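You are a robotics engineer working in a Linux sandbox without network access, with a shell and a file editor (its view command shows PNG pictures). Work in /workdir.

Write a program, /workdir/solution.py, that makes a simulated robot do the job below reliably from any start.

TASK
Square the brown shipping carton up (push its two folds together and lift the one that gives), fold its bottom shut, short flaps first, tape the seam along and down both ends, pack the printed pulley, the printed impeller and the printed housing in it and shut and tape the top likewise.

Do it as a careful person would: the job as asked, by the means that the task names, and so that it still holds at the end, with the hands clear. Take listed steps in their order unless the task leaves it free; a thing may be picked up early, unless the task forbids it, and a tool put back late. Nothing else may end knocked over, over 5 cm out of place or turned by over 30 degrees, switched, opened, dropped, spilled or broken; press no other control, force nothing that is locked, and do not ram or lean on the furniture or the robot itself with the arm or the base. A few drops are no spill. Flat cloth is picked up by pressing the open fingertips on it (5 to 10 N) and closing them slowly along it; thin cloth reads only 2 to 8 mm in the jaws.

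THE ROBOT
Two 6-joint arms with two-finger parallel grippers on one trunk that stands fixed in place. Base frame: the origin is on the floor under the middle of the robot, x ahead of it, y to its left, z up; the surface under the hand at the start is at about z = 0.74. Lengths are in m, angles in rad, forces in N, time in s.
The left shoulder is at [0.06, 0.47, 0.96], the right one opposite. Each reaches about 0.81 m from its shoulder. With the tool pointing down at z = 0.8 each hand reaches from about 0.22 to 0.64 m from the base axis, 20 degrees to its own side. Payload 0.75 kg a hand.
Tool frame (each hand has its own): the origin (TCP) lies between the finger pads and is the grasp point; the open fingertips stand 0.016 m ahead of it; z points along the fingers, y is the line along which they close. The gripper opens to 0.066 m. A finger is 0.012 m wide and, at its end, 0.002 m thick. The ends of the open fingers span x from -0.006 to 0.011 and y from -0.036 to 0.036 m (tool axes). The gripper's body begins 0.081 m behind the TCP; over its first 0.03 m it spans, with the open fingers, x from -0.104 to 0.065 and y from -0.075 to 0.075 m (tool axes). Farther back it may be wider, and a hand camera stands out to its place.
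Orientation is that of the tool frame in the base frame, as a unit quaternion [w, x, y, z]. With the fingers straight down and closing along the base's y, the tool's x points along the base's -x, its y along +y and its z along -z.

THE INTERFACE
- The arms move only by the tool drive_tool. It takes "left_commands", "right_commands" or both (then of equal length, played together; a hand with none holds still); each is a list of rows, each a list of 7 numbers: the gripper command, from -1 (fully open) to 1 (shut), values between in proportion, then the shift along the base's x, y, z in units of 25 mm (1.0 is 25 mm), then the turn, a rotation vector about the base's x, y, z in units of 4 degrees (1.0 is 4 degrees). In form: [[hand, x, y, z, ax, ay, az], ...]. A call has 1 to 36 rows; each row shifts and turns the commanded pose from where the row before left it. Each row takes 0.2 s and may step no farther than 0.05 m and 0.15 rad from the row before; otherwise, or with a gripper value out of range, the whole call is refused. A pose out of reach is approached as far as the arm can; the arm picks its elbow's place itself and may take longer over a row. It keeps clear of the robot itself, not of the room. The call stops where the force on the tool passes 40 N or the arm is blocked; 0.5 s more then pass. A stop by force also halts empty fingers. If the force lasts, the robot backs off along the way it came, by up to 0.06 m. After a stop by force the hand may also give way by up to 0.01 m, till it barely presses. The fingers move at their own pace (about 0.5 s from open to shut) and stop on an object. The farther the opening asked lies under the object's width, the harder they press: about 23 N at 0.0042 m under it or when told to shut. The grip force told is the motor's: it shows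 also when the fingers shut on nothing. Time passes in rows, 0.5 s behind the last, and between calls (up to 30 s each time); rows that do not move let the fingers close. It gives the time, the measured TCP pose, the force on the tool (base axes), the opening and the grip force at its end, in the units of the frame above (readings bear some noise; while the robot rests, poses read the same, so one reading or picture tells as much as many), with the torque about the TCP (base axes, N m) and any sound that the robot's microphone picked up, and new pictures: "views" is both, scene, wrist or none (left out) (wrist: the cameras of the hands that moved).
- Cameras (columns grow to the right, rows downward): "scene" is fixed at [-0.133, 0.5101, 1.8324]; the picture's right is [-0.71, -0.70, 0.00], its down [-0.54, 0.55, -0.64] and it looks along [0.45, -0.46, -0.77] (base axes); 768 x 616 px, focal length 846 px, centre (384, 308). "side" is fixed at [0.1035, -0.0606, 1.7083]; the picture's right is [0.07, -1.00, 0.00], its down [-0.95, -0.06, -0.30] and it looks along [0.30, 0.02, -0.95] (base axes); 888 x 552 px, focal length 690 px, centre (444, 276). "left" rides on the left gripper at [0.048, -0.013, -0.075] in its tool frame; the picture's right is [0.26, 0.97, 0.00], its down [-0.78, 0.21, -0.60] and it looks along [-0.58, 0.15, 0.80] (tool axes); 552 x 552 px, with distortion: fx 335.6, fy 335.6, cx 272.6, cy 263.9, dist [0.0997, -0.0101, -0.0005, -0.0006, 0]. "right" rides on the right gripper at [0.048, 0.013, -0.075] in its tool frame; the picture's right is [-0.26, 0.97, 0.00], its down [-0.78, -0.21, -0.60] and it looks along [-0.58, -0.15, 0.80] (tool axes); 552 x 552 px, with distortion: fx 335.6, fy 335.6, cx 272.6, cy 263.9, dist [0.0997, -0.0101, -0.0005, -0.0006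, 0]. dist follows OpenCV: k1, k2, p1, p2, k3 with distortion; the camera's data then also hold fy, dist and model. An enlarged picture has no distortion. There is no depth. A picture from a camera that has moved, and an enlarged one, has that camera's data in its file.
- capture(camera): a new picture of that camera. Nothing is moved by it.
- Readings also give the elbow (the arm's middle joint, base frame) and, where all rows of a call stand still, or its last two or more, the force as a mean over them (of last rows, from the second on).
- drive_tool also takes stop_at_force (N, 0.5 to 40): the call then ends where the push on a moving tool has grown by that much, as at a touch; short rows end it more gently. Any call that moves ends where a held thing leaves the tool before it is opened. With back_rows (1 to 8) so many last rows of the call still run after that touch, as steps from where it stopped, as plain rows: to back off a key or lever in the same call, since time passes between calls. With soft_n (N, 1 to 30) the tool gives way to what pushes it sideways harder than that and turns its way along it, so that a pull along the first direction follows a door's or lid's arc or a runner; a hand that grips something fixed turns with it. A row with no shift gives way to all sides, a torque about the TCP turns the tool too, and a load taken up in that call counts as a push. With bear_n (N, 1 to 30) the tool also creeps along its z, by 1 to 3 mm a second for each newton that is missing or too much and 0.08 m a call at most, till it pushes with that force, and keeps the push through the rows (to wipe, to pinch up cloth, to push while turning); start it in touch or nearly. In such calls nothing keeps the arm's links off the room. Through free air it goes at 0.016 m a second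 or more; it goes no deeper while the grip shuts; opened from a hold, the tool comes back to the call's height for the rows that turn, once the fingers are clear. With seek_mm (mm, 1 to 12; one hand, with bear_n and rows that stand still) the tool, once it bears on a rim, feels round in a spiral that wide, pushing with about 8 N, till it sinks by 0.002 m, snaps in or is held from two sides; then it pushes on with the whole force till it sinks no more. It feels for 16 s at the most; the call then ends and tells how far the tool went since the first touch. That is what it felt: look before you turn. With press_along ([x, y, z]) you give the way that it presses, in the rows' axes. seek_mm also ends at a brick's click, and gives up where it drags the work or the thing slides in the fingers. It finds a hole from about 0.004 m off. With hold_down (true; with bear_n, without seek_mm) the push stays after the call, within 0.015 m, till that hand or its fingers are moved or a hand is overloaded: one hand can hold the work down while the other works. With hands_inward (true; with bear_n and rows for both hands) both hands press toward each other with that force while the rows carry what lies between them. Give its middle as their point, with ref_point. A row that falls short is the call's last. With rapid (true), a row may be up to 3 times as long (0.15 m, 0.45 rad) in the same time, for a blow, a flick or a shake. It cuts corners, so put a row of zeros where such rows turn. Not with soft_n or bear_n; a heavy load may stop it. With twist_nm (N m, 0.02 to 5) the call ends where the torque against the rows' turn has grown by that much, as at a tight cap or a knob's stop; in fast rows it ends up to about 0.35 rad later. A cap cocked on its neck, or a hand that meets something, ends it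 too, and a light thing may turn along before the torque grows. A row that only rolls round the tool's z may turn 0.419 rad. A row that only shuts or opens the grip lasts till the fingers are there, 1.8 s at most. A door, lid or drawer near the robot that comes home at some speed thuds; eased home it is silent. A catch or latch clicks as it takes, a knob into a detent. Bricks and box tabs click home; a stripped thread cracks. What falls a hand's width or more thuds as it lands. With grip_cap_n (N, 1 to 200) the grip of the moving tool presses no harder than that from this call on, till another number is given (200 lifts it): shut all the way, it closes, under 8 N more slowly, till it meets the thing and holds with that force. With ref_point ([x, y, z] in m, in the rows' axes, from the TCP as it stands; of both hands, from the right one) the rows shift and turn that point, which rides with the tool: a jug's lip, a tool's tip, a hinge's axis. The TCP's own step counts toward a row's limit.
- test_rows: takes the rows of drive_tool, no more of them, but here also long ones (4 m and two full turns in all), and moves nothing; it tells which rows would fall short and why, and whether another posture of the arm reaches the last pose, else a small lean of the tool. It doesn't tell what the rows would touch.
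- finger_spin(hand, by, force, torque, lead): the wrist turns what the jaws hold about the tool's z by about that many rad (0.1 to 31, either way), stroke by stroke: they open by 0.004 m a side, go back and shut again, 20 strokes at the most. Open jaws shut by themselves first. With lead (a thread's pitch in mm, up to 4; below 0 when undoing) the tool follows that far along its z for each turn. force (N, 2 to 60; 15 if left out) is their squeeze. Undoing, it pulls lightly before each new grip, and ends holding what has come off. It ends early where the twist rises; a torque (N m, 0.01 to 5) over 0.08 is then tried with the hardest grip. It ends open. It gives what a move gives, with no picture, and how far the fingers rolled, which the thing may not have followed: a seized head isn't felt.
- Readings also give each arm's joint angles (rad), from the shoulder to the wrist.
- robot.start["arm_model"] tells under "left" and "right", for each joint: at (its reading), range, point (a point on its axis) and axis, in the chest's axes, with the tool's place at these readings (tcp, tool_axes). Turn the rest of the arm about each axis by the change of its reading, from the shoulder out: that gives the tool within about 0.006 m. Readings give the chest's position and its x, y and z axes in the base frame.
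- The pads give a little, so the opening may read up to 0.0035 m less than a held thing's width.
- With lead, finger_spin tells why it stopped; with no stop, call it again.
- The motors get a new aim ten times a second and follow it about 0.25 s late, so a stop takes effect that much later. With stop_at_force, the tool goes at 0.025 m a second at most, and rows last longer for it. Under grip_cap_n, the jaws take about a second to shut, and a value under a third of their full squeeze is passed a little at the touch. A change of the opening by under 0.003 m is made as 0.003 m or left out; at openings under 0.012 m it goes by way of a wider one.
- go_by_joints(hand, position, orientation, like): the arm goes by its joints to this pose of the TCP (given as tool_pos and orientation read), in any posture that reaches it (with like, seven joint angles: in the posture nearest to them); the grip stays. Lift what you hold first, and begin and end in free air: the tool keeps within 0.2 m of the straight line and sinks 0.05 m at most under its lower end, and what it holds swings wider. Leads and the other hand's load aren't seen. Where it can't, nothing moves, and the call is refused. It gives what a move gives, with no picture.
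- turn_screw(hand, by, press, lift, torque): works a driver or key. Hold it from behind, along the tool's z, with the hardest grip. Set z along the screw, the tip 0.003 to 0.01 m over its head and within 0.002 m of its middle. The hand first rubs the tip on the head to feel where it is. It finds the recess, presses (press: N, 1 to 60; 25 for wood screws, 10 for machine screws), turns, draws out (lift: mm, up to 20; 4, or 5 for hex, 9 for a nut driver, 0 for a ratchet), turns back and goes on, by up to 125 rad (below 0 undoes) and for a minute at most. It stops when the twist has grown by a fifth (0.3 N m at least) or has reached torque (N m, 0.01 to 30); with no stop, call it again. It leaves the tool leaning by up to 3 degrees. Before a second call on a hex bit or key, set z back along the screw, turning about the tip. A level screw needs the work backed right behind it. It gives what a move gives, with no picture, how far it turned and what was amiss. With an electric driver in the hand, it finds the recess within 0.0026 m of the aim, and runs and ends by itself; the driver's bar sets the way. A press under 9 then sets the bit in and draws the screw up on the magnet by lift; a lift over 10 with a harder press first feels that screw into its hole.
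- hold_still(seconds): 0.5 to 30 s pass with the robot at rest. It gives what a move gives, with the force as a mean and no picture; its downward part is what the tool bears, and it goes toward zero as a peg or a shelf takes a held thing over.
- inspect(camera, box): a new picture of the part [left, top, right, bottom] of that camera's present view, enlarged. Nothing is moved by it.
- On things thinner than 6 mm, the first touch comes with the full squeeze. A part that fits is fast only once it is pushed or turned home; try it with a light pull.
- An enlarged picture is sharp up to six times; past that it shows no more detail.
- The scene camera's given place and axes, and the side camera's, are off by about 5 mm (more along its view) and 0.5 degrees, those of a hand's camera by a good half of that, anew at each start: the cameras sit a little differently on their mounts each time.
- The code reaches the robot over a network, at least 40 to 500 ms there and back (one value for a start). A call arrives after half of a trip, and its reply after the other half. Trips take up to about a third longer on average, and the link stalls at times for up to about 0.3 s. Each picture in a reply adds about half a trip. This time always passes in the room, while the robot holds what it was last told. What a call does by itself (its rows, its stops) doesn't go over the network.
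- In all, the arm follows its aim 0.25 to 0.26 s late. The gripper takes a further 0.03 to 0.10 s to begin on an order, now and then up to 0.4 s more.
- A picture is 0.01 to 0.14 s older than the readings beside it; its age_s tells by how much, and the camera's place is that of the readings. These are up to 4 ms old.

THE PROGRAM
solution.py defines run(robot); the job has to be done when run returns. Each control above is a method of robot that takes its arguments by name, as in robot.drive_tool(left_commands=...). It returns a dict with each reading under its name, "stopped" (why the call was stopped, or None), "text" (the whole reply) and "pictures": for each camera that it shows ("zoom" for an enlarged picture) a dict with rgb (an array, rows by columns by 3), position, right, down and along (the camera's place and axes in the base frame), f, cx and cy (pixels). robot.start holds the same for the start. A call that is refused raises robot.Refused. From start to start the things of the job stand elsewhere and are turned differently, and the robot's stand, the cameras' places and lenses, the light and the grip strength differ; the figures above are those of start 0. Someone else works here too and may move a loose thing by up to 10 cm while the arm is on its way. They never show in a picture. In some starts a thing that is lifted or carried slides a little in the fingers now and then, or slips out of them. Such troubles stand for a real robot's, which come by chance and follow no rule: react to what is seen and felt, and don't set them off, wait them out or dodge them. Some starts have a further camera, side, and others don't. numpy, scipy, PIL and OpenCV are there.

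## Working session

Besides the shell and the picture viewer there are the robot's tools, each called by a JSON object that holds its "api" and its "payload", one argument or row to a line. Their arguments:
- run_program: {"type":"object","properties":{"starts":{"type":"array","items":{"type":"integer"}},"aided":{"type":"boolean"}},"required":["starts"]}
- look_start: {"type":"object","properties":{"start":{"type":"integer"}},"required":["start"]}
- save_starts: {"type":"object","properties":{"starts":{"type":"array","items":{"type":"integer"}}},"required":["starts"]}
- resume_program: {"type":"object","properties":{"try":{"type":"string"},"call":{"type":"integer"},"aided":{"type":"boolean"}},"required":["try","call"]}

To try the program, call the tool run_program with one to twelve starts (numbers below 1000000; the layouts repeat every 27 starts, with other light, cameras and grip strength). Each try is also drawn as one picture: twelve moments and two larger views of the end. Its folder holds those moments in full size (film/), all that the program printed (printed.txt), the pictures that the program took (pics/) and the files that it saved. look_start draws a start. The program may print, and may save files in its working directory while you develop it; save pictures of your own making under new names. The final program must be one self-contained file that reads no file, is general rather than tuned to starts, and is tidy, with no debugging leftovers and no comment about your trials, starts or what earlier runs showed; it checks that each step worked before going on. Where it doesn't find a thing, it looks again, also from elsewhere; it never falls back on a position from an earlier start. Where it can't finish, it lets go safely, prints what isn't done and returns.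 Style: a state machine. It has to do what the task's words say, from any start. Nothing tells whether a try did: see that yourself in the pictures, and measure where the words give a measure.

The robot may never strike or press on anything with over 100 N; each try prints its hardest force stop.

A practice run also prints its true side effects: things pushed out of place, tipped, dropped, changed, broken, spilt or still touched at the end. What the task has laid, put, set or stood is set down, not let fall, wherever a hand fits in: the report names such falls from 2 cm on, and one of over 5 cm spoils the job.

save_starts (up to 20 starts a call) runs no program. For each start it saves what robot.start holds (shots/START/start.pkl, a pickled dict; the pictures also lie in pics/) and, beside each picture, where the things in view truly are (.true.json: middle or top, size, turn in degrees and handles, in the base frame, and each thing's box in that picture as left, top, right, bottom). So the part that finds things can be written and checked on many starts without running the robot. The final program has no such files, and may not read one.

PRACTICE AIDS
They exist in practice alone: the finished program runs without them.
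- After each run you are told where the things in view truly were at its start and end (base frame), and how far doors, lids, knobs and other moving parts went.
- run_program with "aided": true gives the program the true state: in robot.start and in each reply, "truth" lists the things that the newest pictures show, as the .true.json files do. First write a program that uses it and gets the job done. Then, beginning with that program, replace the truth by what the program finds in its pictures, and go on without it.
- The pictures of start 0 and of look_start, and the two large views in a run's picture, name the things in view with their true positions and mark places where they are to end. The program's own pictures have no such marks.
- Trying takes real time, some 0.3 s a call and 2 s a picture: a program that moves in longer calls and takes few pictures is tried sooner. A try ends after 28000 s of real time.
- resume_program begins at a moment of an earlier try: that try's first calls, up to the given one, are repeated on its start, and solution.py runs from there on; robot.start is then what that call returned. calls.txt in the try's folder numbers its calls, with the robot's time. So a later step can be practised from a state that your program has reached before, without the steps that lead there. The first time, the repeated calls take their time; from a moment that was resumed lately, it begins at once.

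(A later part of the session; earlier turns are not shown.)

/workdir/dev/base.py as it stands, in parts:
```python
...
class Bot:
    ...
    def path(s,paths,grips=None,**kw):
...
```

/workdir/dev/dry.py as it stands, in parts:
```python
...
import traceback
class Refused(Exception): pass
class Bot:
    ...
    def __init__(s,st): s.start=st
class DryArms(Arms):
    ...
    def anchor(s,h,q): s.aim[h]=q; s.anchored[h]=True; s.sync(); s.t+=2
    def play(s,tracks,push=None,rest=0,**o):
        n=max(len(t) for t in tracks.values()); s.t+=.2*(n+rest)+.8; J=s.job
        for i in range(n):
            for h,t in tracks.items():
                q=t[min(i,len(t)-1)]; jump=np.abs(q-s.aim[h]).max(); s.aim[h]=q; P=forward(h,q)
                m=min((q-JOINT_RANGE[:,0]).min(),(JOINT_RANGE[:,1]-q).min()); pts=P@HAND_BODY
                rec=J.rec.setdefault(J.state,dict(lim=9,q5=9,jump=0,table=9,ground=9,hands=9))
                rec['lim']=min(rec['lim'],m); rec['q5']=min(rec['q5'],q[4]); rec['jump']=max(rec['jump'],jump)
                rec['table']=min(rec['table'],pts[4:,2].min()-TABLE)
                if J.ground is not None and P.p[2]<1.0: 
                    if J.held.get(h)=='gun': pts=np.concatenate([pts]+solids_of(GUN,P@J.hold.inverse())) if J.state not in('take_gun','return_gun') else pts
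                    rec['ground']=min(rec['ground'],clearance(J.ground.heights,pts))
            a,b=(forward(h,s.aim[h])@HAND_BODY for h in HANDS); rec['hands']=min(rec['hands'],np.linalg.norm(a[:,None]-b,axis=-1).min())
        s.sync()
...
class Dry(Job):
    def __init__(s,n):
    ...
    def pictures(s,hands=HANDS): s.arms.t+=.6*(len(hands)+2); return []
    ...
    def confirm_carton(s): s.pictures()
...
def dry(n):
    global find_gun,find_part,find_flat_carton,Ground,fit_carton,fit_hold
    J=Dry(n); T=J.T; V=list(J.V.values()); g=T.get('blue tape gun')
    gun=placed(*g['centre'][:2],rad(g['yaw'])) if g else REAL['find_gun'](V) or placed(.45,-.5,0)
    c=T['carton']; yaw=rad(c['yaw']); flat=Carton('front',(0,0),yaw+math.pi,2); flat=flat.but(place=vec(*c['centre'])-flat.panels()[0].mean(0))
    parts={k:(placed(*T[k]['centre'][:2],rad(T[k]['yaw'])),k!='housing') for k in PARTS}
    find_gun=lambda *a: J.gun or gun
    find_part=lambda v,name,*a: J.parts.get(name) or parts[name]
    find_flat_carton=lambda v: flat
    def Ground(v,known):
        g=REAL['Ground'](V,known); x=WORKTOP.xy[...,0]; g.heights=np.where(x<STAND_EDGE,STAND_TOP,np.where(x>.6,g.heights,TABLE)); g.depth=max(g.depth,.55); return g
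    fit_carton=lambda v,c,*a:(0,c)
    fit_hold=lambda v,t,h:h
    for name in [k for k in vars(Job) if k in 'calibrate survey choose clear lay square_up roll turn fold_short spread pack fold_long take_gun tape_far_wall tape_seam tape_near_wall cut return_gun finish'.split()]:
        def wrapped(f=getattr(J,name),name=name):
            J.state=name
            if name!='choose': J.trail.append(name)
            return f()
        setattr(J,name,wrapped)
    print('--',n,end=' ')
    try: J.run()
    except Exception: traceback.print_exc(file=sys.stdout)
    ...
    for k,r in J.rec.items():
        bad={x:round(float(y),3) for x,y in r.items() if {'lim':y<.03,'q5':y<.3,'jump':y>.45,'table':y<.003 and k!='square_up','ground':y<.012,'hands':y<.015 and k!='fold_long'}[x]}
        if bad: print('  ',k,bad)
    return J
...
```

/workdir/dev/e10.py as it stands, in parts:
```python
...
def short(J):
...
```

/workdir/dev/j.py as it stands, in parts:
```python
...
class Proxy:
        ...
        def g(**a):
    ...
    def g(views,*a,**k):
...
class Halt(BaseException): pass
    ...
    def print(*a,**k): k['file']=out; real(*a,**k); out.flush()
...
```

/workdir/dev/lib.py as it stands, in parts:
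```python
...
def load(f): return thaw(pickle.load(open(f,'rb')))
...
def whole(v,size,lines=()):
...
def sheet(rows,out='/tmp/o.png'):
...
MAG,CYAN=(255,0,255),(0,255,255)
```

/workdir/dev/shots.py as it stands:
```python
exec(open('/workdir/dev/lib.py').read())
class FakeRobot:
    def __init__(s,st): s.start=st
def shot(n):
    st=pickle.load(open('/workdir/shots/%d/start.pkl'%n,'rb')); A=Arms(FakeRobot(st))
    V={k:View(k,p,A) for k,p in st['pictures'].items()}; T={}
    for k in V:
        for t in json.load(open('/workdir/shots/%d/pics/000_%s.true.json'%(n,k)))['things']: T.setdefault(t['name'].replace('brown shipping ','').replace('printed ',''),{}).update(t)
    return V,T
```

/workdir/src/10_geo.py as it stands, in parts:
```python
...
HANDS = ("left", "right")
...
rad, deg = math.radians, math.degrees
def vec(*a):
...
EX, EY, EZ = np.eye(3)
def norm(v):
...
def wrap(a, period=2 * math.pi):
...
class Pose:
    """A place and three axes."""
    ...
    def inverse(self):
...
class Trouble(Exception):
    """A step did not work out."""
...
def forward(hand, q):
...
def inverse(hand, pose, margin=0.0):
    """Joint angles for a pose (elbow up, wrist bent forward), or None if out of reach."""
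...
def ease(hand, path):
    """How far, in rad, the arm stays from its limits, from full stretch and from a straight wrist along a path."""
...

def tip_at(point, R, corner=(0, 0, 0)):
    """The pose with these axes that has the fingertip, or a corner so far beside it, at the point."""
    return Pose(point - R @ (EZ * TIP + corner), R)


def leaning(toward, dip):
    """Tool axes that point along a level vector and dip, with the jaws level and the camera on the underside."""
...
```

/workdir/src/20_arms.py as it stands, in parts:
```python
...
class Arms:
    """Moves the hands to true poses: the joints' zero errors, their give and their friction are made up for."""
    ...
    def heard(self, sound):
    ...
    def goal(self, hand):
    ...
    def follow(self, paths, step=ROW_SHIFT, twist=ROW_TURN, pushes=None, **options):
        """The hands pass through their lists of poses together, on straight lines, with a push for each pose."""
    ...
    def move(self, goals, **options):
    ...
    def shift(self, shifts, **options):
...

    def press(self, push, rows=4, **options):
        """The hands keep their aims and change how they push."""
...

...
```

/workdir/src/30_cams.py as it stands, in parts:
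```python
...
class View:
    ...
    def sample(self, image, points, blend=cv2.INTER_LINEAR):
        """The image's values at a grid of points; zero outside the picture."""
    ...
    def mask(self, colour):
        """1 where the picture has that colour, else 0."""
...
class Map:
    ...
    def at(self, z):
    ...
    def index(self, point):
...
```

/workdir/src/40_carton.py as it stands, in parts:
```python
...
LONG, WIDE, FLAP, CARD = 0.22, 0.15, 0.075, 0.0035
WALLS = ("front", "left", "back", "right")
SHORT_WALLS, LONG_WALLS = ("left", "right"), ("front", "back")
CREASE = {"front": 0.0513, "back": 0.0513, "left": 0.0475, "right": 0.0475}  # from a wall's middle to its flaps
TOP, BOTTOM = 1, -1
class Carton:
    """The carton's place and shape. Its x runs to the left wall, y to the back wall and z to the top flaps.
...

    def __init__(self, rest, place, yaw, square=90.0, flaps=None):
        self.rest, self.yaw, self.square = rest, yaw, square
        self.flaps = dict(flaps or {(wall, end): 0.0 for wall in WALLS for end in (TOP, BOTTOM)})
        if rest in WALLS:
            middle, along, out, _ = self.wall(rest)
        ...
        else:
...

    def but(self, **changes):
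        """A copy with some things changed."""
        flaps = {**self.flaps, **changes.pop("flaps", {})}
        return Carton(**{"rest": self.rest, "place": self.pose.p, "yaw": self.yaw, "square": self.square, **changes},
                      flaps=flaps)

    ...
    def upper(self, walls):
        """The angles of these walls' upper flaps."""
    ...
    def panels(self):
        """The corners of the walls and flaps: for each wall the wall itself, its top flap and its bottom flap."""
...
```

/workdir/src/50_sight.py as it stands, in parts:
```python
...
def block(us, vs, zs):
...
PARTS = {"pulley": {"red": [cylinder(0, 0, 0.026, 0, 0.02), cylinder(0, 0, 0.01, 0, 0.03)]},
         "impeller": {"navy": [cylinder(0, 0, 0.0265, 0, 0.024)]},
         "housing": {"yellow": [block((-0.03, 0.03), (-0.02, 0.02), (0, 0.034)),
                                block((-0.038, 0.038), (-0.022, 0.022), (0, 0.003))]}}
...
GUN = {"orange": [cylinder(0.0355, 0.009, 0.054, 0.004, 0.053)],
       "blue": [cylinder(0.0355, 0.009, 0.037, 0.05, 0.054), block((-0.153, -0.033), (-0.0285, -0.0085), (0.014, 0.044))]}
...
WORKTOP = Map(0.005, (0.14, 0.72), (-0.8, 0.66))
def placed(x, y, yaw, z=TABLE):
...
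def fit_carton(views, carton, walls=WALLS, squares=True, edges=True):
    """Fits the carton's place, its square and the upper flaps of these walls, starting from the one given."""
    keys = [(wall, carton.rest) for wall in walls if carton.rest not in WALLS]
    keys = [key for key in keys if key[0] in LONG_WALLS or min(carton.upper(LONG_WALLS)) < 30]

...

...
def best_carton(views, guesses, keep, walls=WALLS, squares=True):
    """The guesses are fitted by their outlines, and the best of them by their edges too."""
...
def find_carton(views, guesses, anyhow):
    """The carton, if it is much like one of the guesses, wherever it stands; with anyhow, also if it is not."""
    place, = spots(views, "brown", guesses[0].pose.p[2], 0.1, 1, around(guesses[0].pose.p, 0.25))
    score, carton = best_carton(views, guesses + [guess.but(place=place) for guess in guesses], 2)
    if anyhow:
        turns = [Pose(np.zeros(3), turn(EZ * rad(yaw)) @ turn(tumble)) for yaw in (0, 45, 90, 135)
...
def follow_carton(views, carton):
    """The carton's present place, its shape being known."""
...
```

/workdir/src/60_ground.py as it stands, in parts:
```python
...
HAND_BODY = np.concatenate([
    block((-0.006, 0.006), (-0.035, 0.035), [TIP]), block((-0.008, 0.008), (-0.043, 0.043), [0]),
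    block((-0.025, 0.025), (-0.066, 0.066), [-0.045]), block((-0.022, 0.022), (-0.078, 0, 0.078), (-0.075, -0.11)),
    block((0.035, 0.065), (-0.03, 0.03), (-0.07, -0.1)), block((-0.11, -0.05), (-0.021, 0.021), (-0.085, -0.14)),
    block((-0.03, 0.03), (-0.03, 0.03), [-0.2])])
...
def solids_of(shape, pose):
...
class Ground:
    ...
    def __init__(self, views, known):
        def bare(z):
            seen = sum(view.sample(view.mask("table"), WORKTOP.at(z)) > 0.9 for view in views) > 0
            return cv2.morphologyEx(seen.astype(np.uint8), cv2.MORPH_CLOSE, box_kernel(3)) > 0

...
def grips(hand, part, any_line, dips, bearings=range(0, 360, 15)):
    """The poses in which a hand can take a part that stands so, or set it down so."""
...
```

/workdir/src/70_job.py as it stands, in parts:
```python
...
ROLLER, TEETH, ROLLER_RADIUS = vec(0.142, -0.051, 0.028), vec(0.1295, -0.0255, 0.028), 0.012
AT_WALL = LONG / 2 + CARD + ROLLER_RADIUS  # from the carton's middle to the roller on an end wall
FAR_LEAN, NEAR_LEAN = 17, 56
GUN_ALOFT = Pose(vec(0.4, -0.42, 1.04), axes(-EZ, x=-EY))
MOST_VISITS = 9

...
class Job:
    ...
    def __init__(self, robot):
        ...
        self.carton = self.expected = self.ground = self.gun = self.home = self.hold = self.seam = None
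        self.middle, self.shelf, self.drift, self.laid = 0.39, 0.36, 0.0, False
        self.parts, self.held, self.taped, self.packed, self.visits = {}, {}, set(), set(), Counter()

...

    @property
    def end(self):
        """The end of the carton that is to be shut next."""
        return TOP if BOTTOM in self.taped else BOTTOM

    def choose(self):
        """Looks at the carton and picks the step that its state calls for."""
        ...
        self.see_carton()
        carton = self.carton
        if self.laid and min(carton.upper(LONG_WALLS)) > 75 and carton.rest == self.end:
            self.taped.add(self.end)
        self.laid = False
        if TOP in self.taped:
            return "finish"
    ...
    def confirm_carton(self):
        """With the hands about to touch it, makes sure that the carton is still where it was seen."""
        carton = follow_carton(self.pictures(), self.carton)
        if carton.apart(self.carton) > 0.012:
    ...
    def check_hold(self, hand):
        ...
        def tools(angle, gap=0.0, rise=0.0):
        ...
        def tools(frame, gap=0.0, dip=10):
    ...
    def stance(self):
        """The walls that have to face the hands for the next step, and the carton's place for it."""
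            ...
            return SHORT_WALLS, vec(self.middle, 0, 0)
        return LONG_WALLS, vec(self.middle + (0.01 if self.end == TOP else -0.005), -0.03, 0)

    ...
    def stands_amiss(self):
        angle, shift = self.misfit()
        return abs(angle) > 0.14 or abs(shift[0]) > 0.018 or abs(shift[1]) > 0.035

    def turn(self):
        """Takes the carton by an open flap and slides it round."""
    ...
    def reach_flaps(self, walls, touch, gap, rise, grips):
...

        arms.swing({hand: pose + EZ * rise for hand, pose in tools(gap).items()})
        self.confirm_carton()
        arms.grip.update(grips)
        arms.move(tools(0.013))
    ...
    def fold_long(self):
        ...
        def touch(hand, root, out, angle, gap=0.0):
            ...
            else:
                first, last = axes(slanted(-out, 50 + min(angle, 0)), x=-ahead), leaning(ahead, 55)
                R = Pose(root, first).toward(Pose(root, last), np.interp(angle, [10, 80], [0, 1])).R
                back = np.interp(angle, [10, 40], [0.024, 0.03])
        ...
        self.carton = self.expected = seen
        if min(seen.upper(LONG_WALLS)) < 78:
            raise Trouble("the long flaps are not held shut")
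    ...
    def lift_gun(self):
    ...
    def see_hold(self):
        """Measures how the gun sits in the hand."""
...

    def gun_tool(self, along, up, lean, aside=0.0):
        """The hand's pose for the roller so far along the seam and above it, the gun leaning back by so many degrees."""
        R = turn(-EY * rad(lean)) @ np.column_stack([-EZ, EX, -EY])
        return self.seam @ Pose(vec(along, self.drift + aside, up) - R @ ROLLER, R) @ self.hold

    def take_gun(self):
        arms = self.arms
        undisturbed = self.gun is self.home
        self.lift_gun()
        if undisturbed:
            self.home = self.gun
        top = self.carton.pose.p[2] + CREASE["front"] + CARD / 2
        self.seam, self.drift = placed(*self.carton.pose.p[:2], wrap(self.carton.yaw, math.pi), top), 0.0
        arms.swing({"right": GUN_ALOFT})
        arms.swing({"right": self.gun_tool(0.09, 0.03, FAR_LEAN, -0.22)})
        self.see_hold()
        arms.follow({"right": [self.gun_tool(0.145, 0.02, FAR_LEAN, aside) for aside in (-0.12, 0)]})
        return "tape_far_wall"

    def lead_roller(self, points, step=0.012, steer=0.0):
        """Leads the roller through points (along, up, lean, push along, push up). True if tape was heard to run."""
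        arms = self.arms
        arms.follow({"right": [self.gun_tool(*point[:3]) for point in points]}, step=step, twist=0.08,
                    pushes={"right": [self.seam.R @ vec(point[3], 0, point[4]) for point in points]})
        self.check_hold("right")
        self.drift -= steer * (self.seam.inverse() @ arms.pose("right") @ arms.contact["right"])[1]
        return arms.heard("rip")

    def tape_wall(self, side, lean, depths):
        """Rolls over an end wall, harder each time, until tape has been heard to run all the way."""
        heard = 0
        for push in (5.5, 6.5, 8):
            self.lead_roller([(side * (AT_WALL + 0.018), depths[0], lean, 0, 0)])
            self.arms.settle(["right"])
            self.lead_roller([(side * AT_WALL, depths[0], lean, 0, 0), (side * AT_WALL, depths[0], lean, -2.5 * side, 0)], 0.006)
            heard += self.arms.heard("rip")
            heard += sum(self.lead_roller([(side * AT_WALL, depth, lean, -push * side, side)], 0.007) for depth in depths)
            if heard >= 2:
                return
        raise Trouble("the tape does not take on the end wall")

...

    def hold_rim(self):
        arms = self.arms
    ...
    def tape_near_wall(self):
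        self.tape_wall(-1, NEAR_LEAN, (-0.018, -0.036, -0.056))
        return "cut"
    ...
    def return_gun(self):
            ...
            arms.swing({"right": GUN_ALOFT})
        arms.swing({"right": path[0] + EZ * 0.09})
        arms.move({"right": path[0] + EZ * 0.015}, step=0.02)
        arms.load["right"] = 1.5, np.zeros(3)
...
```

View /tmp/o.png

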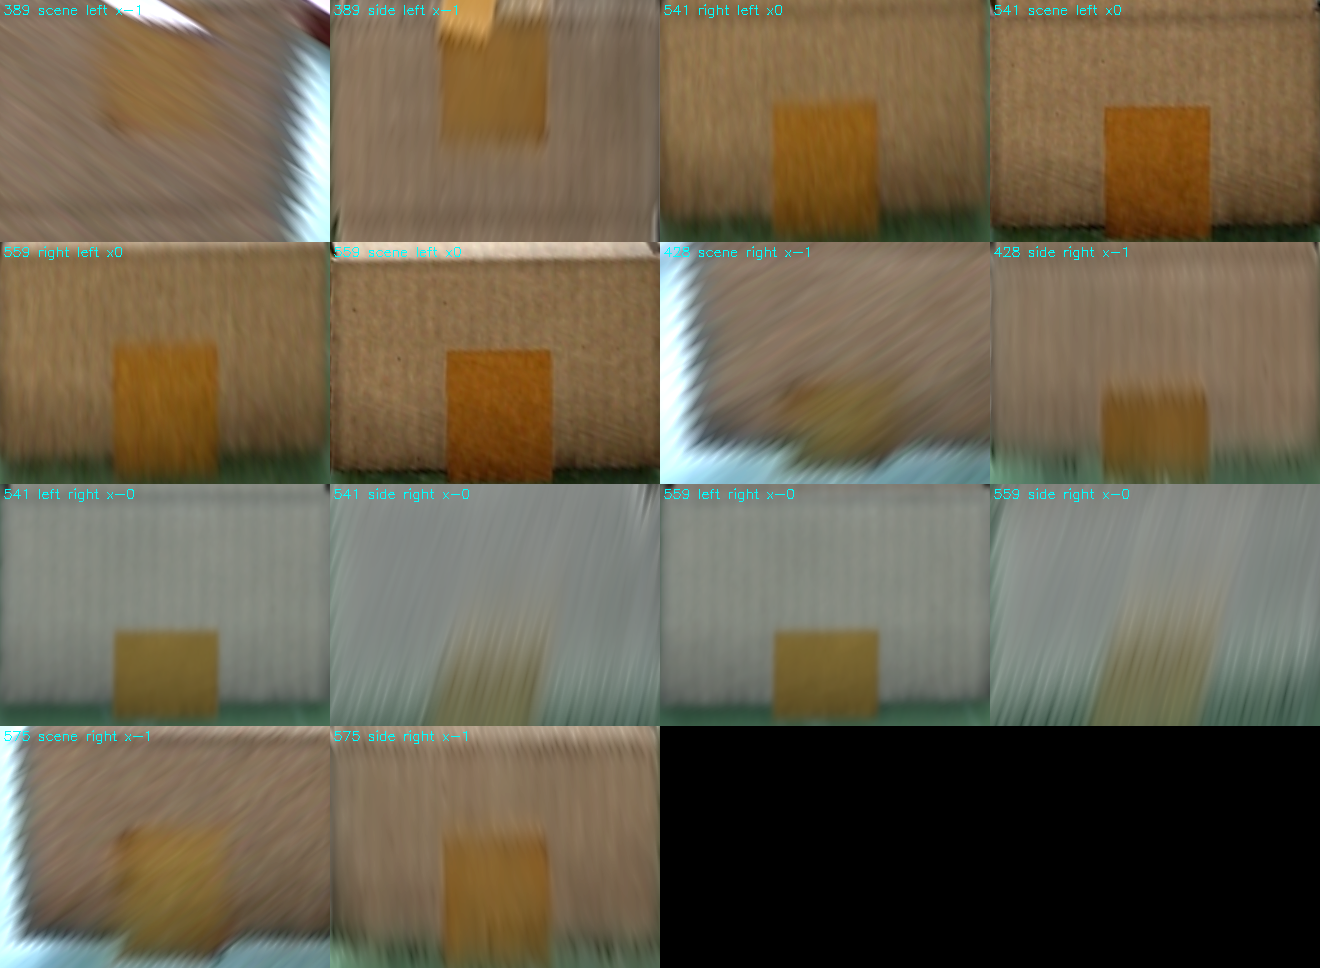

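```bash
cd /workdir; cat > /tmp/t5.py <<'E'
exec(open('/workdir/dev/lib.py').read())
d=load('/workdir/runs/049_start15/gun_312.pkl'); G=d['result']; v=d['views'][0]
k=2.6; u,w=np.meshgrid(np.arange(-.17,.18,.001/k),np.arange(.08,-.08,-.001/k))
ims=[]
for z in (.002,.05):
    im=v.sample(v.rgb,G@np.stack([u,w,np.full(u.shape,z)],-1)); im=np.clip(im*1.6,0,255).astype(np.uint8)
    f=lambda a,b:(int((a+.17)*1000*k),int((.08-b)*1000*k))
    cv2.circle(im,f(.142,-.051),int(12*k),MAG); cv2.circle(im,f(.0355,.009),int(54*k),MAG)
    for L in (17,25):
        n=vec(-math.sin(rad(L)),-math.cos(rad(L))); t=vec(-math.cos(rad(L)),math.sin(rad(L))); n=vec(math.sin(rad(L)),-math.cos(rad(L))) ; t=vec(-math.cos(rad(L)),-math.sin(rad(L))); t=vec(-math.cos(rad(L)),math.sin(rad(L))); n=vec(-math.sin(rad(L)),-math.cos(rad(L)))
        a=vec(.142,-.051)+n*.012; cv2.line(im,f(*a),f(*(a+t*.072)),CYAN)
    ims.append([im])
sheet(ims)
E
export OMP_NUM_THREADS=1; python /tmp/t5.py
```

```text
(no output)
```

View /tmp/o.png

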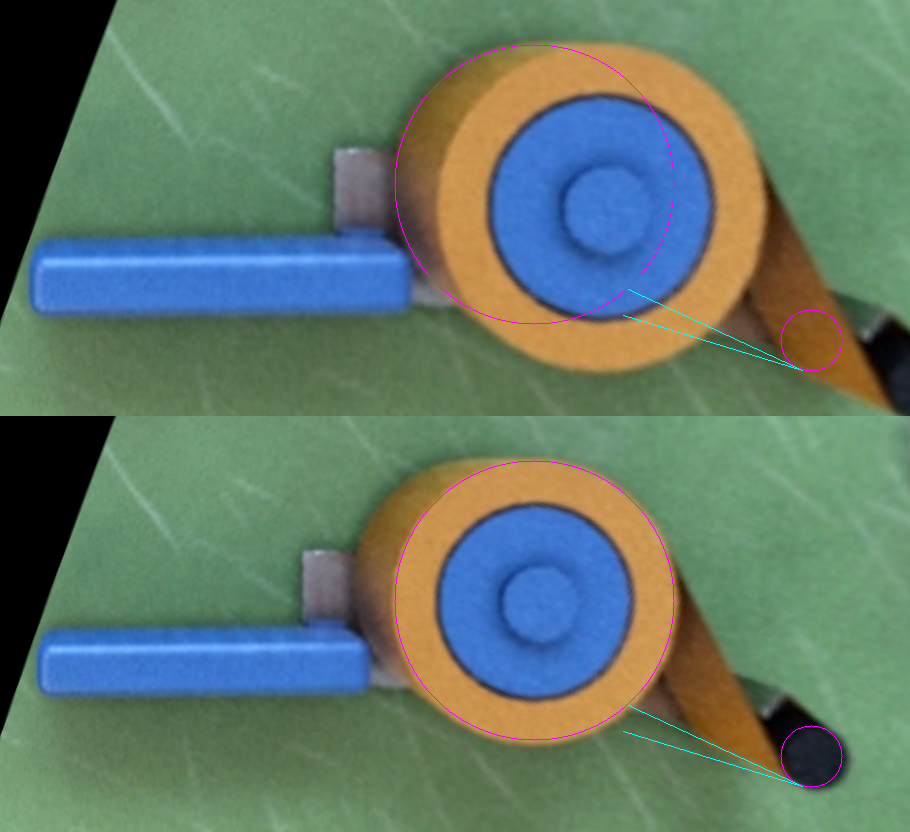

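```bash
cd /workdir
python - <<'E'
import re
def sub(f,a,b,n=1):
    s=open(f).read(); assert s.count(a)>=1,(f,a); assert n==0 or s.count(a)==n,(f,a,s.count(a)); open(f,'w').write(s.replace(a,b))
G,A,C,S,R,J=['src/%s.py'%x for x in('10_geo','20_arms','40_carton','50_sight','60_ground','70_job')]
sub(G,'''def tip_at(''','''def above(hand, pose, height):
    """The pose raised by so much, or by as much of it as the arm reaches with ease."""
    return next((pose + EZ * h for h in np.linspace(height, 0, 9) if ease(hand, [pose + EZ * h]) > 0), pose)


def tip_at(''')
sub(A,'''    def press(self''','''    def descend(self, goals, height, **options):
        """The hands swing to places above their goals and come straight down."""
        self.swing({hand: above(hand, goal, height) for hand, goal in goals.items()})
        self.move(goals, **options)

    def rise(self, hands, height, **options):
        self.move({hand: above(hand, self.goal(hand), height) for hand in hands}, **options)

    def press(self''')
# taped ends
sub(C,'''    def __init__(self, rest, place, yaw, square=90.0, flaps=None):
        self.rest, self.yaw, self.square = rest, yaw, square
        self.flaps = dict(flaps or {(wall, end): 0.0 for wall in WALLS for end in (TOP, BOTTOM)})
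''','''    def __init__(self, rest, place, yaw, square=90.0, flaps=None, taped=()):
        self.rest, self.yaw, self.square, self.taped = rest, yaw, square, taped
        self.flaps = {key: 90.0 if key[1] in taped else (flaps or {}).get(key, 0.0)
                      for key in itertools.product(WALLS, (TOP, BOTTOM))}
''')
sub(C,'''        return Carton(**{"rest": self.rest, "place": self.pose.p, "yaw": self.yaw, "square": self.square, **changes},
                      flaps=flaps)''','''        kept = {"rest": self.rest, "place": self.pose.p, "yaw": self.yaw, "square": self.square, "taped": self.taped}
        return Carton(**{**kept, **changes}, flaps=flaps)''')
sub(S,"for wall in walls if carton.rest not in WALLS]","for wall in walls if carton.rest not in WALLS + carton.taped]")
sub(S,'''    score, carton = best_carton(views, guesses + [guess.but(place=place) for guess in guesses], 2)
''','''    fits = [best_carton(views, [guess, guess.but(place=place)], 1) for guess in guesses]
    score, carton = max(fits, key=lambda fit: fit[0] * (1.02 if fit is fits[0] else 1))
''')
sub(S,'''    """The carton, if it is much like one of the guesses, wherever it stands; with anyhow, also if it is not."""''','''    """The carton, if it is much like one of the guesses (the likeliest first); with anyhow, also if it is not."""''')
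sub(R,'''            seen = sum(view.sample(view.mask("table"), WORKTOP.at(z)) > 0.9 for view in views) > 0
''','''            green = sum(view.sample(view.mask("table"), WORKTOP.at(z)) > 0.9 for view in views)
            seen = green > 0.22 * sum(view.sample(np.ones_like(view.mask("table")), WORKTOP.at(z)) for view in views)
''')
sub(J,'''self.parts, self.held, self.taped, self.packed, self.visits = {}, {}, set(), set(), Counter()''','''self.parts, self.held, self.packed, self.visits, self.rips = {}, {}, set(), Counter(), Counter()''')
sub(J,'''self.middle, self.shelf, self.drift, self.laid = 0.39, 0.36, 0.0, False''','''self.middle, self.shelf, self.drift, self.laid = 0.39, 0.36, np.zeros(3), False''')
sub(J,'''    @property
    def end(self):''','''    @property
    def taped(self):
        return self.carton.taped if self.carton else ()

    @property
    def end(self):''')
sub(J,'''        carton = self.carton
        if self.laid and min(carton.upper(LONG_WALLS)) > 75 and carton.rest == self.end:
            self.taped.add(self.end)
        self.laid = False
''','''        if self.laid and self.carton.rest == self.end and min(self.carton.upper(LONG_WALLS)) > SHUT_ANGLE:
            self.carton = self.carton.but(taped=self.taped + (self.end,))
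        carton, self.laid = self.carton, False
''')
sub(J,"if min(seen.upper(LONG_WALLS)) < 78:","if min(seen.upper(LONG_WALLS)) < SHUT_ANGLE:")
sub(J,"MOST_VISITS = 9","SHUT_ANGLE = 68  # long flaps that are let go spring back farther than this\nMOST_VISITS = 9")
sub(J,"follow_carton(self.pictures(), self.carton)","follow_carton(self.pictures(()), self.carton)")
sub(J,'''        return LONG_WALLS, vec(self.middle + (0.01 if self.end == TOP else -0.005), -0.03, 0)''','''        return LONG_WALLS, vec(0.39 if self.end == TOP else np.clip(self.ground.edge + 0.08, 0.365, 0.38), -0.045, 0)''')
sub(J,"abs(shift[1]) > 0.035","abs(shift[1]) > (0.035 if self.stance()[1][1] >= 0 else 0.02)")
sub(J,'''        arms.swing({hand: pose + EZ * rise for hand, pose in tools(gap).items()})
        self.confirm_carton()
''','''        hover = {hand: pose + EZ * rise for hand, pose in tools(gap).items()}
        arms.swing({hand: above(hand, pose, 0.11 - rise) for hand, pose in hover.items()})
        self.confirm_carton()
        arms.move(hover)
''')
sub(J,"leaning(ahead, 55)\n","leaning(turn(-EZ * rad(10)) @ ahead, 55)\n")
s=open(J).read()
a=s.index("    def gun_tool("); b=s.index("    def hold_rim(")
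s=s[:a]+'''    def gun_tool(self, along, up, lean, aside=0.0):
        """The hand's pose for the roller so far along the seam and above it.

        The gun leans toward the robot by so many degrees, or by more where the arm is too short.
        """
        for extra in range(0, 21, 2):
            R = turn(-EY * rad(lean + extra)) @ np.column_stack([-EZ, EX, -EY])
            pose = self.seam @ Pose(vec(along, aside, up) + self.drift - R @ ROLLER, R) @ self.hold
            if ease("right", [pose]) > -0.02:
                return pose
        raise Trouble("the seam is out of reach")

    def take_gun(self):
        arms = self.arms
        undisturbed = self.gun is self.home
        self.lift_gun()
        if undisturbed:
            self.home = self.gun
        top = self.carton.pose.p[2] + CREASE["front"] + CARD / 2
        self.seam, self.drift = placed(*self.carton.pose.p[:2], wrap(self.carton.yaw, math.pi), top), np.zeros(3)
        arms.swing({"right": GUN_ALOFT})
        arms.swing({"right": self.gun_tool(0.09, 0.03, FAR_LEAN, -0.22)})
        self.see_hold()
        arms.follow({"right": [self.gun_tool(0.135, 0.025, 26, aside) for aside in (-0.12, 0)] +
                     [self.gun_tool(AT_WALL + 0.018, -0.02, 22)]})
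        return "tape_far_wall"

    def lead_roller(self, points, step=0.012):
        """Leads the roller through points (along, up, lean, push along, push up), and counts the rips of the tape.

        Where the roller presses, its aim then follows the carton's give; in the other directions it is put right.
        """
        arms = self.arms
        pushes = [vec(point[3], 0, point[4]) for point in points]
        arms.follow({"right": [self.gun_tool(*point[:3]) for point in points]}, step=step, twist=0.08,
                    pushes={"right": [self.seam.R @ push for push in pushes]})
        self.check_hold("right")
        off = self.seam.inverse() @ arms.pose("right") @ arms.contact["right"] - vec(points[-1][0], 0, points[-1][1])
        self.drift = np.clip(self.drift + 0.6 * np.where(np.abs(pushes[-1]) > 4, off - self.drift, -off), -0.015, 0.015)
        return arms.heard("rip")

    def tape_wall(self, side, lean, depths):
        """Rolls over an end wall, harder each time, until tape has been heard to run all the way."""
        wall, stretch = side * AT_WALL, (self.end, side)
        for push, enough in ((5.5, 3), (6.5, 2), (8, 2)):
            self.drift = np.zeros(3)
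            self.lead_roller([(wall + side * 0.018, depths[0], lean, 0, 0)])
            self.rips[stretch] += self.lead_roller([(wall, depths[0], lean, -force * side, 0) for force in (0, push / 2, push)], 0.006)
            for depth in depths:
                self.rips[stretch] += self.lead_roller([(wall, depth, lean, -push * side, side)], 0.007)
            if self.rips[stretch] >= enough:
                return
            self.lead_roller([(wall, depths[-1], lean, 0, 0), (wall + side * 0.018, depths[-1], lean, 0, 0)])
        raise Trouble("the tape does not take on the end wall")

    def tape_far_wall(self):
        self.tape_wall(1, FAR_LEAN, (-0.066, -0.055, -0.043, -0.031, -0.018))
        self.drift = np.zeros(3)
        self.lead_roller([(AT_WALL, -0.01, 20, -3, 1), (AT_WALL + 0.002, 0, 22, 0, 2), (AT_WALL + 0.002, 0.026, 24, 0, 2)])
        return "tape_seam"

    def tape_seam(self):
        """Rolls toward the robot; once the first length holds the flaps, the left hand moves over to the rim."""
        stretch = self.end, 0
        self.lead_roller([(0.104, 0.026, 18, 0, 0)])
        self.rips[stretch] += self.lead_roller([(0.102, ROLLER_RADIUS, 16, 0, -force) for force in (0, 7)], 0.007)
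        for along in np.arange(0.098, -0.11, -0.02):
            if 0.03 < along < 0.05:
                self.hold_rim()
            self.rips[stretch] += self.lead_roller([(along, ROLLER_RADIUS, np.interp(along, [0.06, 0.1], [8, 16]), -1.5, -7)])
        if self.rips[stretch] < 7:
            raise Trouble("the tape does not take on the seam")
        self.lead_roller([(-0.102, ROLLER_RADIUS, 10, 0, 0)])
        self.drift = np.zeros(3)
        self.lead_roller([(-0.103, 0.024, 10, 0, 0), (-AT_WALL - 0.018, 0.022, 30, 0, 0)])
        return "tape_near_wall"

'''+s[b:]
s=s.replace("(-0.018, -0.036, -0.056))","(-0.014, -0.025, -0.036, -0.047, -0.057))")
s=s.replace('''        arms.swing({"right": path[0] + EZ * 0.09})
        arms.move({"right": path[0] + EZ * 0.015}, step=0.02)''','''        arms.descend({"right": path[0] + EZ * 0.015}, 0.075, step=0.02)''')
open(J,'w').write(s)
# dry run: swings against the carton
sub('dev/dry.py',"    def play(s,tracks","""    swinging=False
    def swing(s,*a,**k):
        s.swinging=True
        try: Arms.swing(s,*a,**k)
        finally: s.swinging=False
    def play(s,tracks""")
sub('dev/dry.py',"ground=9,hands=9))","ground=9,hands=9,swing=9))\n                if s.swinging and J.carton: rec['swing']=min(rec['swing'],carton_gap(J.expected or J.carton,np.concatenate([P@DENSE]+(solids_of(GUN,P@J.hold.inverse())+[P@J.hold.inverse()@ROLLER[None]] if J.held.get(h)=='gun' else []))))")
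sub('dev/dry.py',"'hands':y<.015 and k!='fold_long'}","'hands':y<.015 and k!='fold_long','swing':y<.025}")
sub('dev/dry.py',"class Refused(","""DENSE=np.concatenate([HAND_BODY,block((0,),(-.034,0,.034),(.016,-.02)),block((-.022,.022),(-.04,.04),(-.075,))])
def carton_gap(C,pts):
    Q=C.panels(); o,u,v=Q[:,0],Q[:,1]-Q[:,0],Q[:,3]-Q[:,0]; d=pts[:,None]-o
    a=np.clip((d*u).sum(-1)/(u*u).sum(-1),0,1); b=np.clip((d*v).sum(-1)/(v*v).sum(-1),0,1)
    return np.linalg.norm(d-a[...,None]*u-b[...,None]*v,axis=-1).min()
class Refused(""")
sub('dev/dry.py',"rec=J.rec.setdefault(J.state,","rec=J.rec.setdefault(J.state+('2' if J.taped else ''),")
sub('dev/dry.py',"and k!='fold_long'","and k[:9]!='fold_long'")
E
export OMP_NUM_THREADS=1; time python dev/dry.py 0 3 6 15 17 22
```

```text
-- 0 The carton is packed and taped shut.
t=819 mid 0.395 shelf 0.34 edge 0.24 depth 0.63 clear lay .. pack pack pack ..
   choose {'swing': 0.016}
   roll {'swing': 0.019}
   fold_long {'swing': 0.015}
   tape_seam2 {'q5': 0.259}
-- 3 The carton is packed and taped shut.
t=808 mid 0.395 shelf 0.34 edge 0.23 depth 0.60 clear lay .. pack pack pack ..
   choose {'swing': 0.016}
   roll {'swing': 0.022}
   fold_long {'swing': 0.015}
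   tape_seam2 {'q5': 0.259}
-- 6 The carton is packed and taped shut.
t=856 mid 0.395 shelf 0.34 edge 0.24 depth 0.71 clear clear lay .. pack pack pack ..
   choose {'swing': 0.006}
   lay {'hands': 0.009}
   roll {'swing': 0.01}
   fold_long {'swing': 0.0}
   take_gun {'ground': 0.0, 'hands': 0.011}
   return_gun {'ground': 0.0}
   fold_long2 {'swing': 0.006}
   take_gun2 {'ground': 0.0}
   tape_seam2 {'q5': 0.259}
   return_gun2 {'ground': 0.0}
-- 15 The carton is packed and taped shut.
t=815 mid 0.395 shelf 0.34 edge 0.19 depth 0.65 clear lay .. pack pack pack ..
   roll {'swing': 0.013}
   fold_long {'swing': 0.006}
   tape_seam2 {'q5': 0.259}
-- 17 Stuck at clear. Not done: taping the bottom, packing the pulley, packing the impeller, packing the housing, taping the top.
t=106 mid 0.395 shelf 0.45 edge 0.30 depth 0.72 clear clear clear clear clear clear clear clear clear
-- 22 The carton is packed and taped shut.
t=854 mid 0.395 shelf 0.34 edge 0.20 depth 0.66 clear clear lay .. pack pack pack ..
   choose {'swing': 0.006}
   lay {'hands': 0.004}
   roll {'swing': 0.01}
   fold_long {'swing': 0.0}
   fold_long2 {'swing': 0.006}
   tape_seam2 {'q5': 0.259}
real	0m35.850s
user	0m35.542s
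sys	0m0.315s
```

```bash
cd /workdir; cat > /tmp/t6.py <<'E'
import sys; argv=sys.argv[1:]; __name__='x'
exec(open('/workdir/dev/dry.py').read())
old=DryArms.play
def play(s,tracks,push=None,rest=0,**o):
    J=s.job
    if s.swinging and J.carton:
        for h,t in tracks.items():
            Ps=[forward(h,q) for q in [s.aim[h]]+list(t)]; g=[carton_gap(J.expected or J.carton,P@DENSE) for P in Ps]; k=int(np.argmin(g))
            if g[k]<.025: print('   ',J.state,traceback.extract_stack()[-4].name,h,'row %d/%d gap %.3f'%(k,len(t),g[k]),'from',Ps[0].p,'at',Ps[k].p,'to',Ps[-1].p,'low %.3f %.3f %.3f'%tuple((P@DENSE)[:,2].min() for P in (Ps[0],Ps[k],Ps[-1])))
    old(s,tracks,push,rest,**o)
DryArms.play=play
for n in map(int,argv): J=dry(n); print({h:J.lookout[h][0].p for h in HANDS})
E
export OMP_NUM_THREADS=1; python /tmp/t6.py 15 22 0 | cut -c1-220
```

```text
-- 15     roll roll left row 7/9 gap 0.013 from [0.352 0.222 1.066] at [0.356 0.149 0.983] to [0.391 0.156 0.956] low 1.049 0.942 0.904
    roll roll right row 7/12 gap 0.022 from [ 0.352 -0.166  1.107] at [ 0.34  -0.161  0.999] to [ 0.398 -0.202  0.956] low 1.090 0.979 0.904
    choose withdraw right row 0/12 gap 0.024 from [ 0.33  -0.121  1.03 ] at [ 0.33  -0.121  1.03 ] to [ 0.352 -0.166  1.107] low 1.013 1.013 1.090
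    fold_long withdraw right row 1/10 gap 0.006 from [ 0.351 -0.156  0.991] at [ 0.339 -0.144  1.004] to [ 0.352 -0.166  1.107] low 0.957 0.974 1.090
    fold_long withdraw right row 0/10 gap 0.023 from [ 0.382 -0.156  0.918] at [ 0.382 -0.156  0.918] to [ 0.352 -0.166  1.107] low 0.884 0.884 1.090
The carton is packed and taped shut.
t=815 mid 0.395 shelf 0.34 edge 0.19 depth 0.65 clear lay .. pack pack pack ..
   roll {'swing': 0.013}
   fold_long {'swing': 0.006}
   tape_seam2 {'q5': 0.259}
{'left': array([0.352, 0.222, 1.066]), 'right': array([ 0.352, -0.166,  1.107])}
-- 22     roll roll left row 7/9 gap 0.012 from [0.352 0.222 1.066] at [0.356 0.147 0.983] to [0.391 0.154 0.956] low 1.049 0.942 0.904
    roll roll right row 13/22 gap 0.010 from [ 0.145 -0.098  1.024] at [ 0.217 -0.156  0.919] to [ 0.398 -0.204  0.956] low 1.007 0.884 0.904
    choose withdraw right row 9/20 gap 0.006 from [ 0.395 -0.189  1.004] at [ 0.187 -0.147  0.938] to [ 0.145 -0.098  1.024] low 0.926 0.903 1.007
    choose withdraw right row 2/7 gap 0.013 from [ 0.392 -0.137  1.032] at [ 0.313 -0.112  1.019] to [ 0.145 -0.098  1.024] low 1.005 0.996 1.007
    choose withdraw right row 0/5 gap 0.024 from [ 0.33  -0.121  1.03 ] at [ 0.33  -0.121  1.03 ] to [ 0.145 -0.098  1.024] low 1.013 1.013 1.007
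    fold_long reach_flaps right row 12/17 gap 0.023 from [ 0.145 -0.098  1.024] at [ 0.257 -0.156  1.021] to [ 0.352 -0.19   1.086] low 1.007 0.993 1.052
    fold_long withdraw right row 5/18 gap 0.000 from [ 0.351 -0.156  0.991] at [ 0.231 -0.13   0.958] to [ 0.145 -0.098  1.024] low 0.957 0.928 1.007
    fold_long reach_flaps right row 16/22 gap 0.011 from [ 0.145 -0.098  1.024] at [ 0.259 -0.168  0.928] to [ 0.384 -0.216  0.953] low 1.007 0.897 0.903
    fold_long withdraw right row 2/19 gap 0.006 from [ 0.382 -0.156  0.918] at [ 0.326 -0.133  0.916] to [ 0.145 -0.098  1.024] low 0.884 0.887 1.007
The carton is packed and taped shut.
t=854 mid 0.395 shelf 0.34 edge 0.20 depth 0.66 clear clear lay .. pack pack pack ..
   choose {'swing': 0.006}
   lay {'hands': 0.004}
   roll {'swing': 0.01}
   fold_long {'swing': 0.0}
   fold_long2 {'swing': 0.006}
   tape_seam2 {'q5': 0.259}
{'left': array([0.352, 0.222, 1.066]), 'right': array([ 0.145, -0.098,  1.024])}
-- 0     roll roll right row 7/9 gap 0.019 from [ 0.352 -0.222  1.066] at [ 0.364 -0.155  0.981] to [ 0.398 -0.162  0.956] low 1.049 0.940 0.904
    choose withdraw right row 3/12 gap 0.016 from [ 0.33  -0.121  1.03 ] at [ 0.34  -0.157  1.028] to [ 0.352 -0.222  1.066] low 1.013 1.008 1.049
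    fold_long withdraw right row 1/7 gap 0.015 from [ 0.351 -0.156  0.991] at [ 0.339 -0.155  1.003] to [ 0.352 -0.222  1.066] low 0.957 0.976 1.049
    fold_long withdraw right row 0/8 gap 0.023 from [ 0.382 -0.156  0.918] at [ 0.382 -0.156  0.918] to [ 0.352 -0.222  1.066] low 0.884 0.884 1.049
The carton is packed and taped shut.
t=819 mid 0.395 shelf 0.34 edge 0.24 depth 0.63 clear lay .. pack pack pack ..
   choose {'swing': 0.016}
   roll {'swing': 0.019}
   fold_long {'swing': 0.015}
   tape_seam2 {'q5': 0.259}
{'left': array([0.431, 0.222, 1.066]), 'right': array([ 0.352, -0.222,  1.066])}
```

```bash
cd /workdir; cat > /tmp/t7.py <<'E'
exec(open('/workdir/dev/shots.py').read())
rows=[]
for n in range(27):
    V,T=shot(n); g=T.get('blue tape gun'); c=T['carton']
    print(n,'gun',g and (g['centre'][:2],g['yaw']),'cart',c['centre'][:2],c['yaw'],*['%s%s%s'%(k[0],T[k]['centre'][:2],'' if grips('left',placed(*T[k]['centre'][:2],rad(T[k]['yaw'])),k!='housing',(90,80,70,60,50)) else ' R' if grips('right',placed(*T[k]['centre'][:2],rad(T[k]['yaw'])),k!='housing',(90,80,70,60,50)) else ' NONE') for k in PARTS],T['housing']['yaw'])
V,T=shot(17); sheet([[whole(V[k],700) for k in('scene','side')]])
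E
export OMP_NUM_THREADS=1; python /tmp/t7.py | sed 's/0\././g; s/, /,/g'
```

```text
0 gun ([.425,-.452],11.0) cart [.401,-.113] -81.0 p[.512,.267] i[.464,.101] h[.661,.212] -1.0
1 gun None cart [.42,-.045] -9.0 p[.415,.139] i[.436,.26] h[.33,.195] -102.0
2 gun None cart [.371,-.084] -113.0 p[.502,.217] i[.377,.141] h[.481,.116] 53.0
3 gun None cart [.387,-.104] -77.0 p[.503,.069] i[.555,.166] h[.356,.099] -172.0
4 gun None cart [.382,-.112] -118.0 p[.311,.222] i[.63,.123] h[.314,.147] -171.0
5 gun ([.416,-.472],23.0) cart [.326,-.105] -92.0 p[.591,.166] i[.383,.114] h[.497,.113] -18.0
6 gun None cart [.341,-.196] -88.0 p[.315,.016] i[.503,.063] h[.609,-.134] R -112.0
7 gun ([.439,-.512],19.0) cart [.381,-.184] -11.0 p[.32,.052] i[.424,.144] h[.417,.045] 117.0
8 gun ([.542,-.578],-3.0) cart [.37,-.192] -77.0 p[.347,.063] i[.438,.003] h[.486,.107] -153.0
9 gun ([.413,-.465],25.0) cart [.351,-.098] -66.0 p[.345,.164] i[.436,.129] h[.55,.179] 2.0
10 gun None cart [.38,-.083] -96.0 p[.309,.114] i[.441,.109] h[.547,.18] 124.0
11 gun None cart [.386,-.096] -48.0 p[.46,.103] i[.309,.117] h[.292,.227] 65.0
12 gun None cart [.404,-.17] -85.0 p[.438,.029] i[.442,.187] h[.595,.062] 142.0
13 gun None cart [.391,-.135] -79.0 p[.497,.096] i[.487,.218] h[.353,.106] 162.0
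14 gun None cart [.485,-.05] -77.0 p[.403,.195] i[.326,.076] h[.551,.273] -172.0
15 gun None cart [.37,-.095] -9.0 p[.282,.121] i[.585,.117] h[.429,.256] -14.0
16 gun ([.444,-.497],9.0) cart [.452,-.123] -88.0 p[.392,.04] i[.521,.154] h[.356,.186] 173.0
17 gun None cart [.497,-.115] -10.0 p[.459,.127] i[.482,.286] h[.59,.142] NONE -13.0
18 gun ([.405,-.504],15.0) cart [.364,-.175] -64.0 p[.401,.027] i[.289,.107] h[.531,-.016] -76.0
19 gun ([.425,-.382],4.0) cart [.436,-.058] -84.0 p[.313,.223] i[.616,.188] h[.387,.127] -154.0
20 gun ([.456,-.538],8.0) cart [.411,-.175] -103.0 p[.44,.018] i[.344,.138] h[.474,.144] 75.0
21 gun None cart [.418,.026] -102.0 p[.317,.313] i[.44,.221] h[.41,.311] 13.0
22 gun ([.468,-.561],-4.0) cart [.295,-.22] -85.0 p[.468,-.025] i[.294,.081] h[.522,-.124] R 168.0
23 gun ([.441,-.532],11.0) cart [.456,-.159] -72.0 p[.395,.019] i[.367,.132] h[.486,.064] 175.0
24 gun None cart [.418,-.142] -69.0 p[.634,-.069] R i[.485,.178] h[.352,.07] 36.0
25 gun ([.463,-.565],7.0) cart [.374,-.178] -91.0 p[.492,.008] i[.331,.021] h[.33,.173] 35.0
26 gun None cart [.424,-.158] -9.0 p[.506,.098] i[.331,.008] h[.42,.157] 8.0
```

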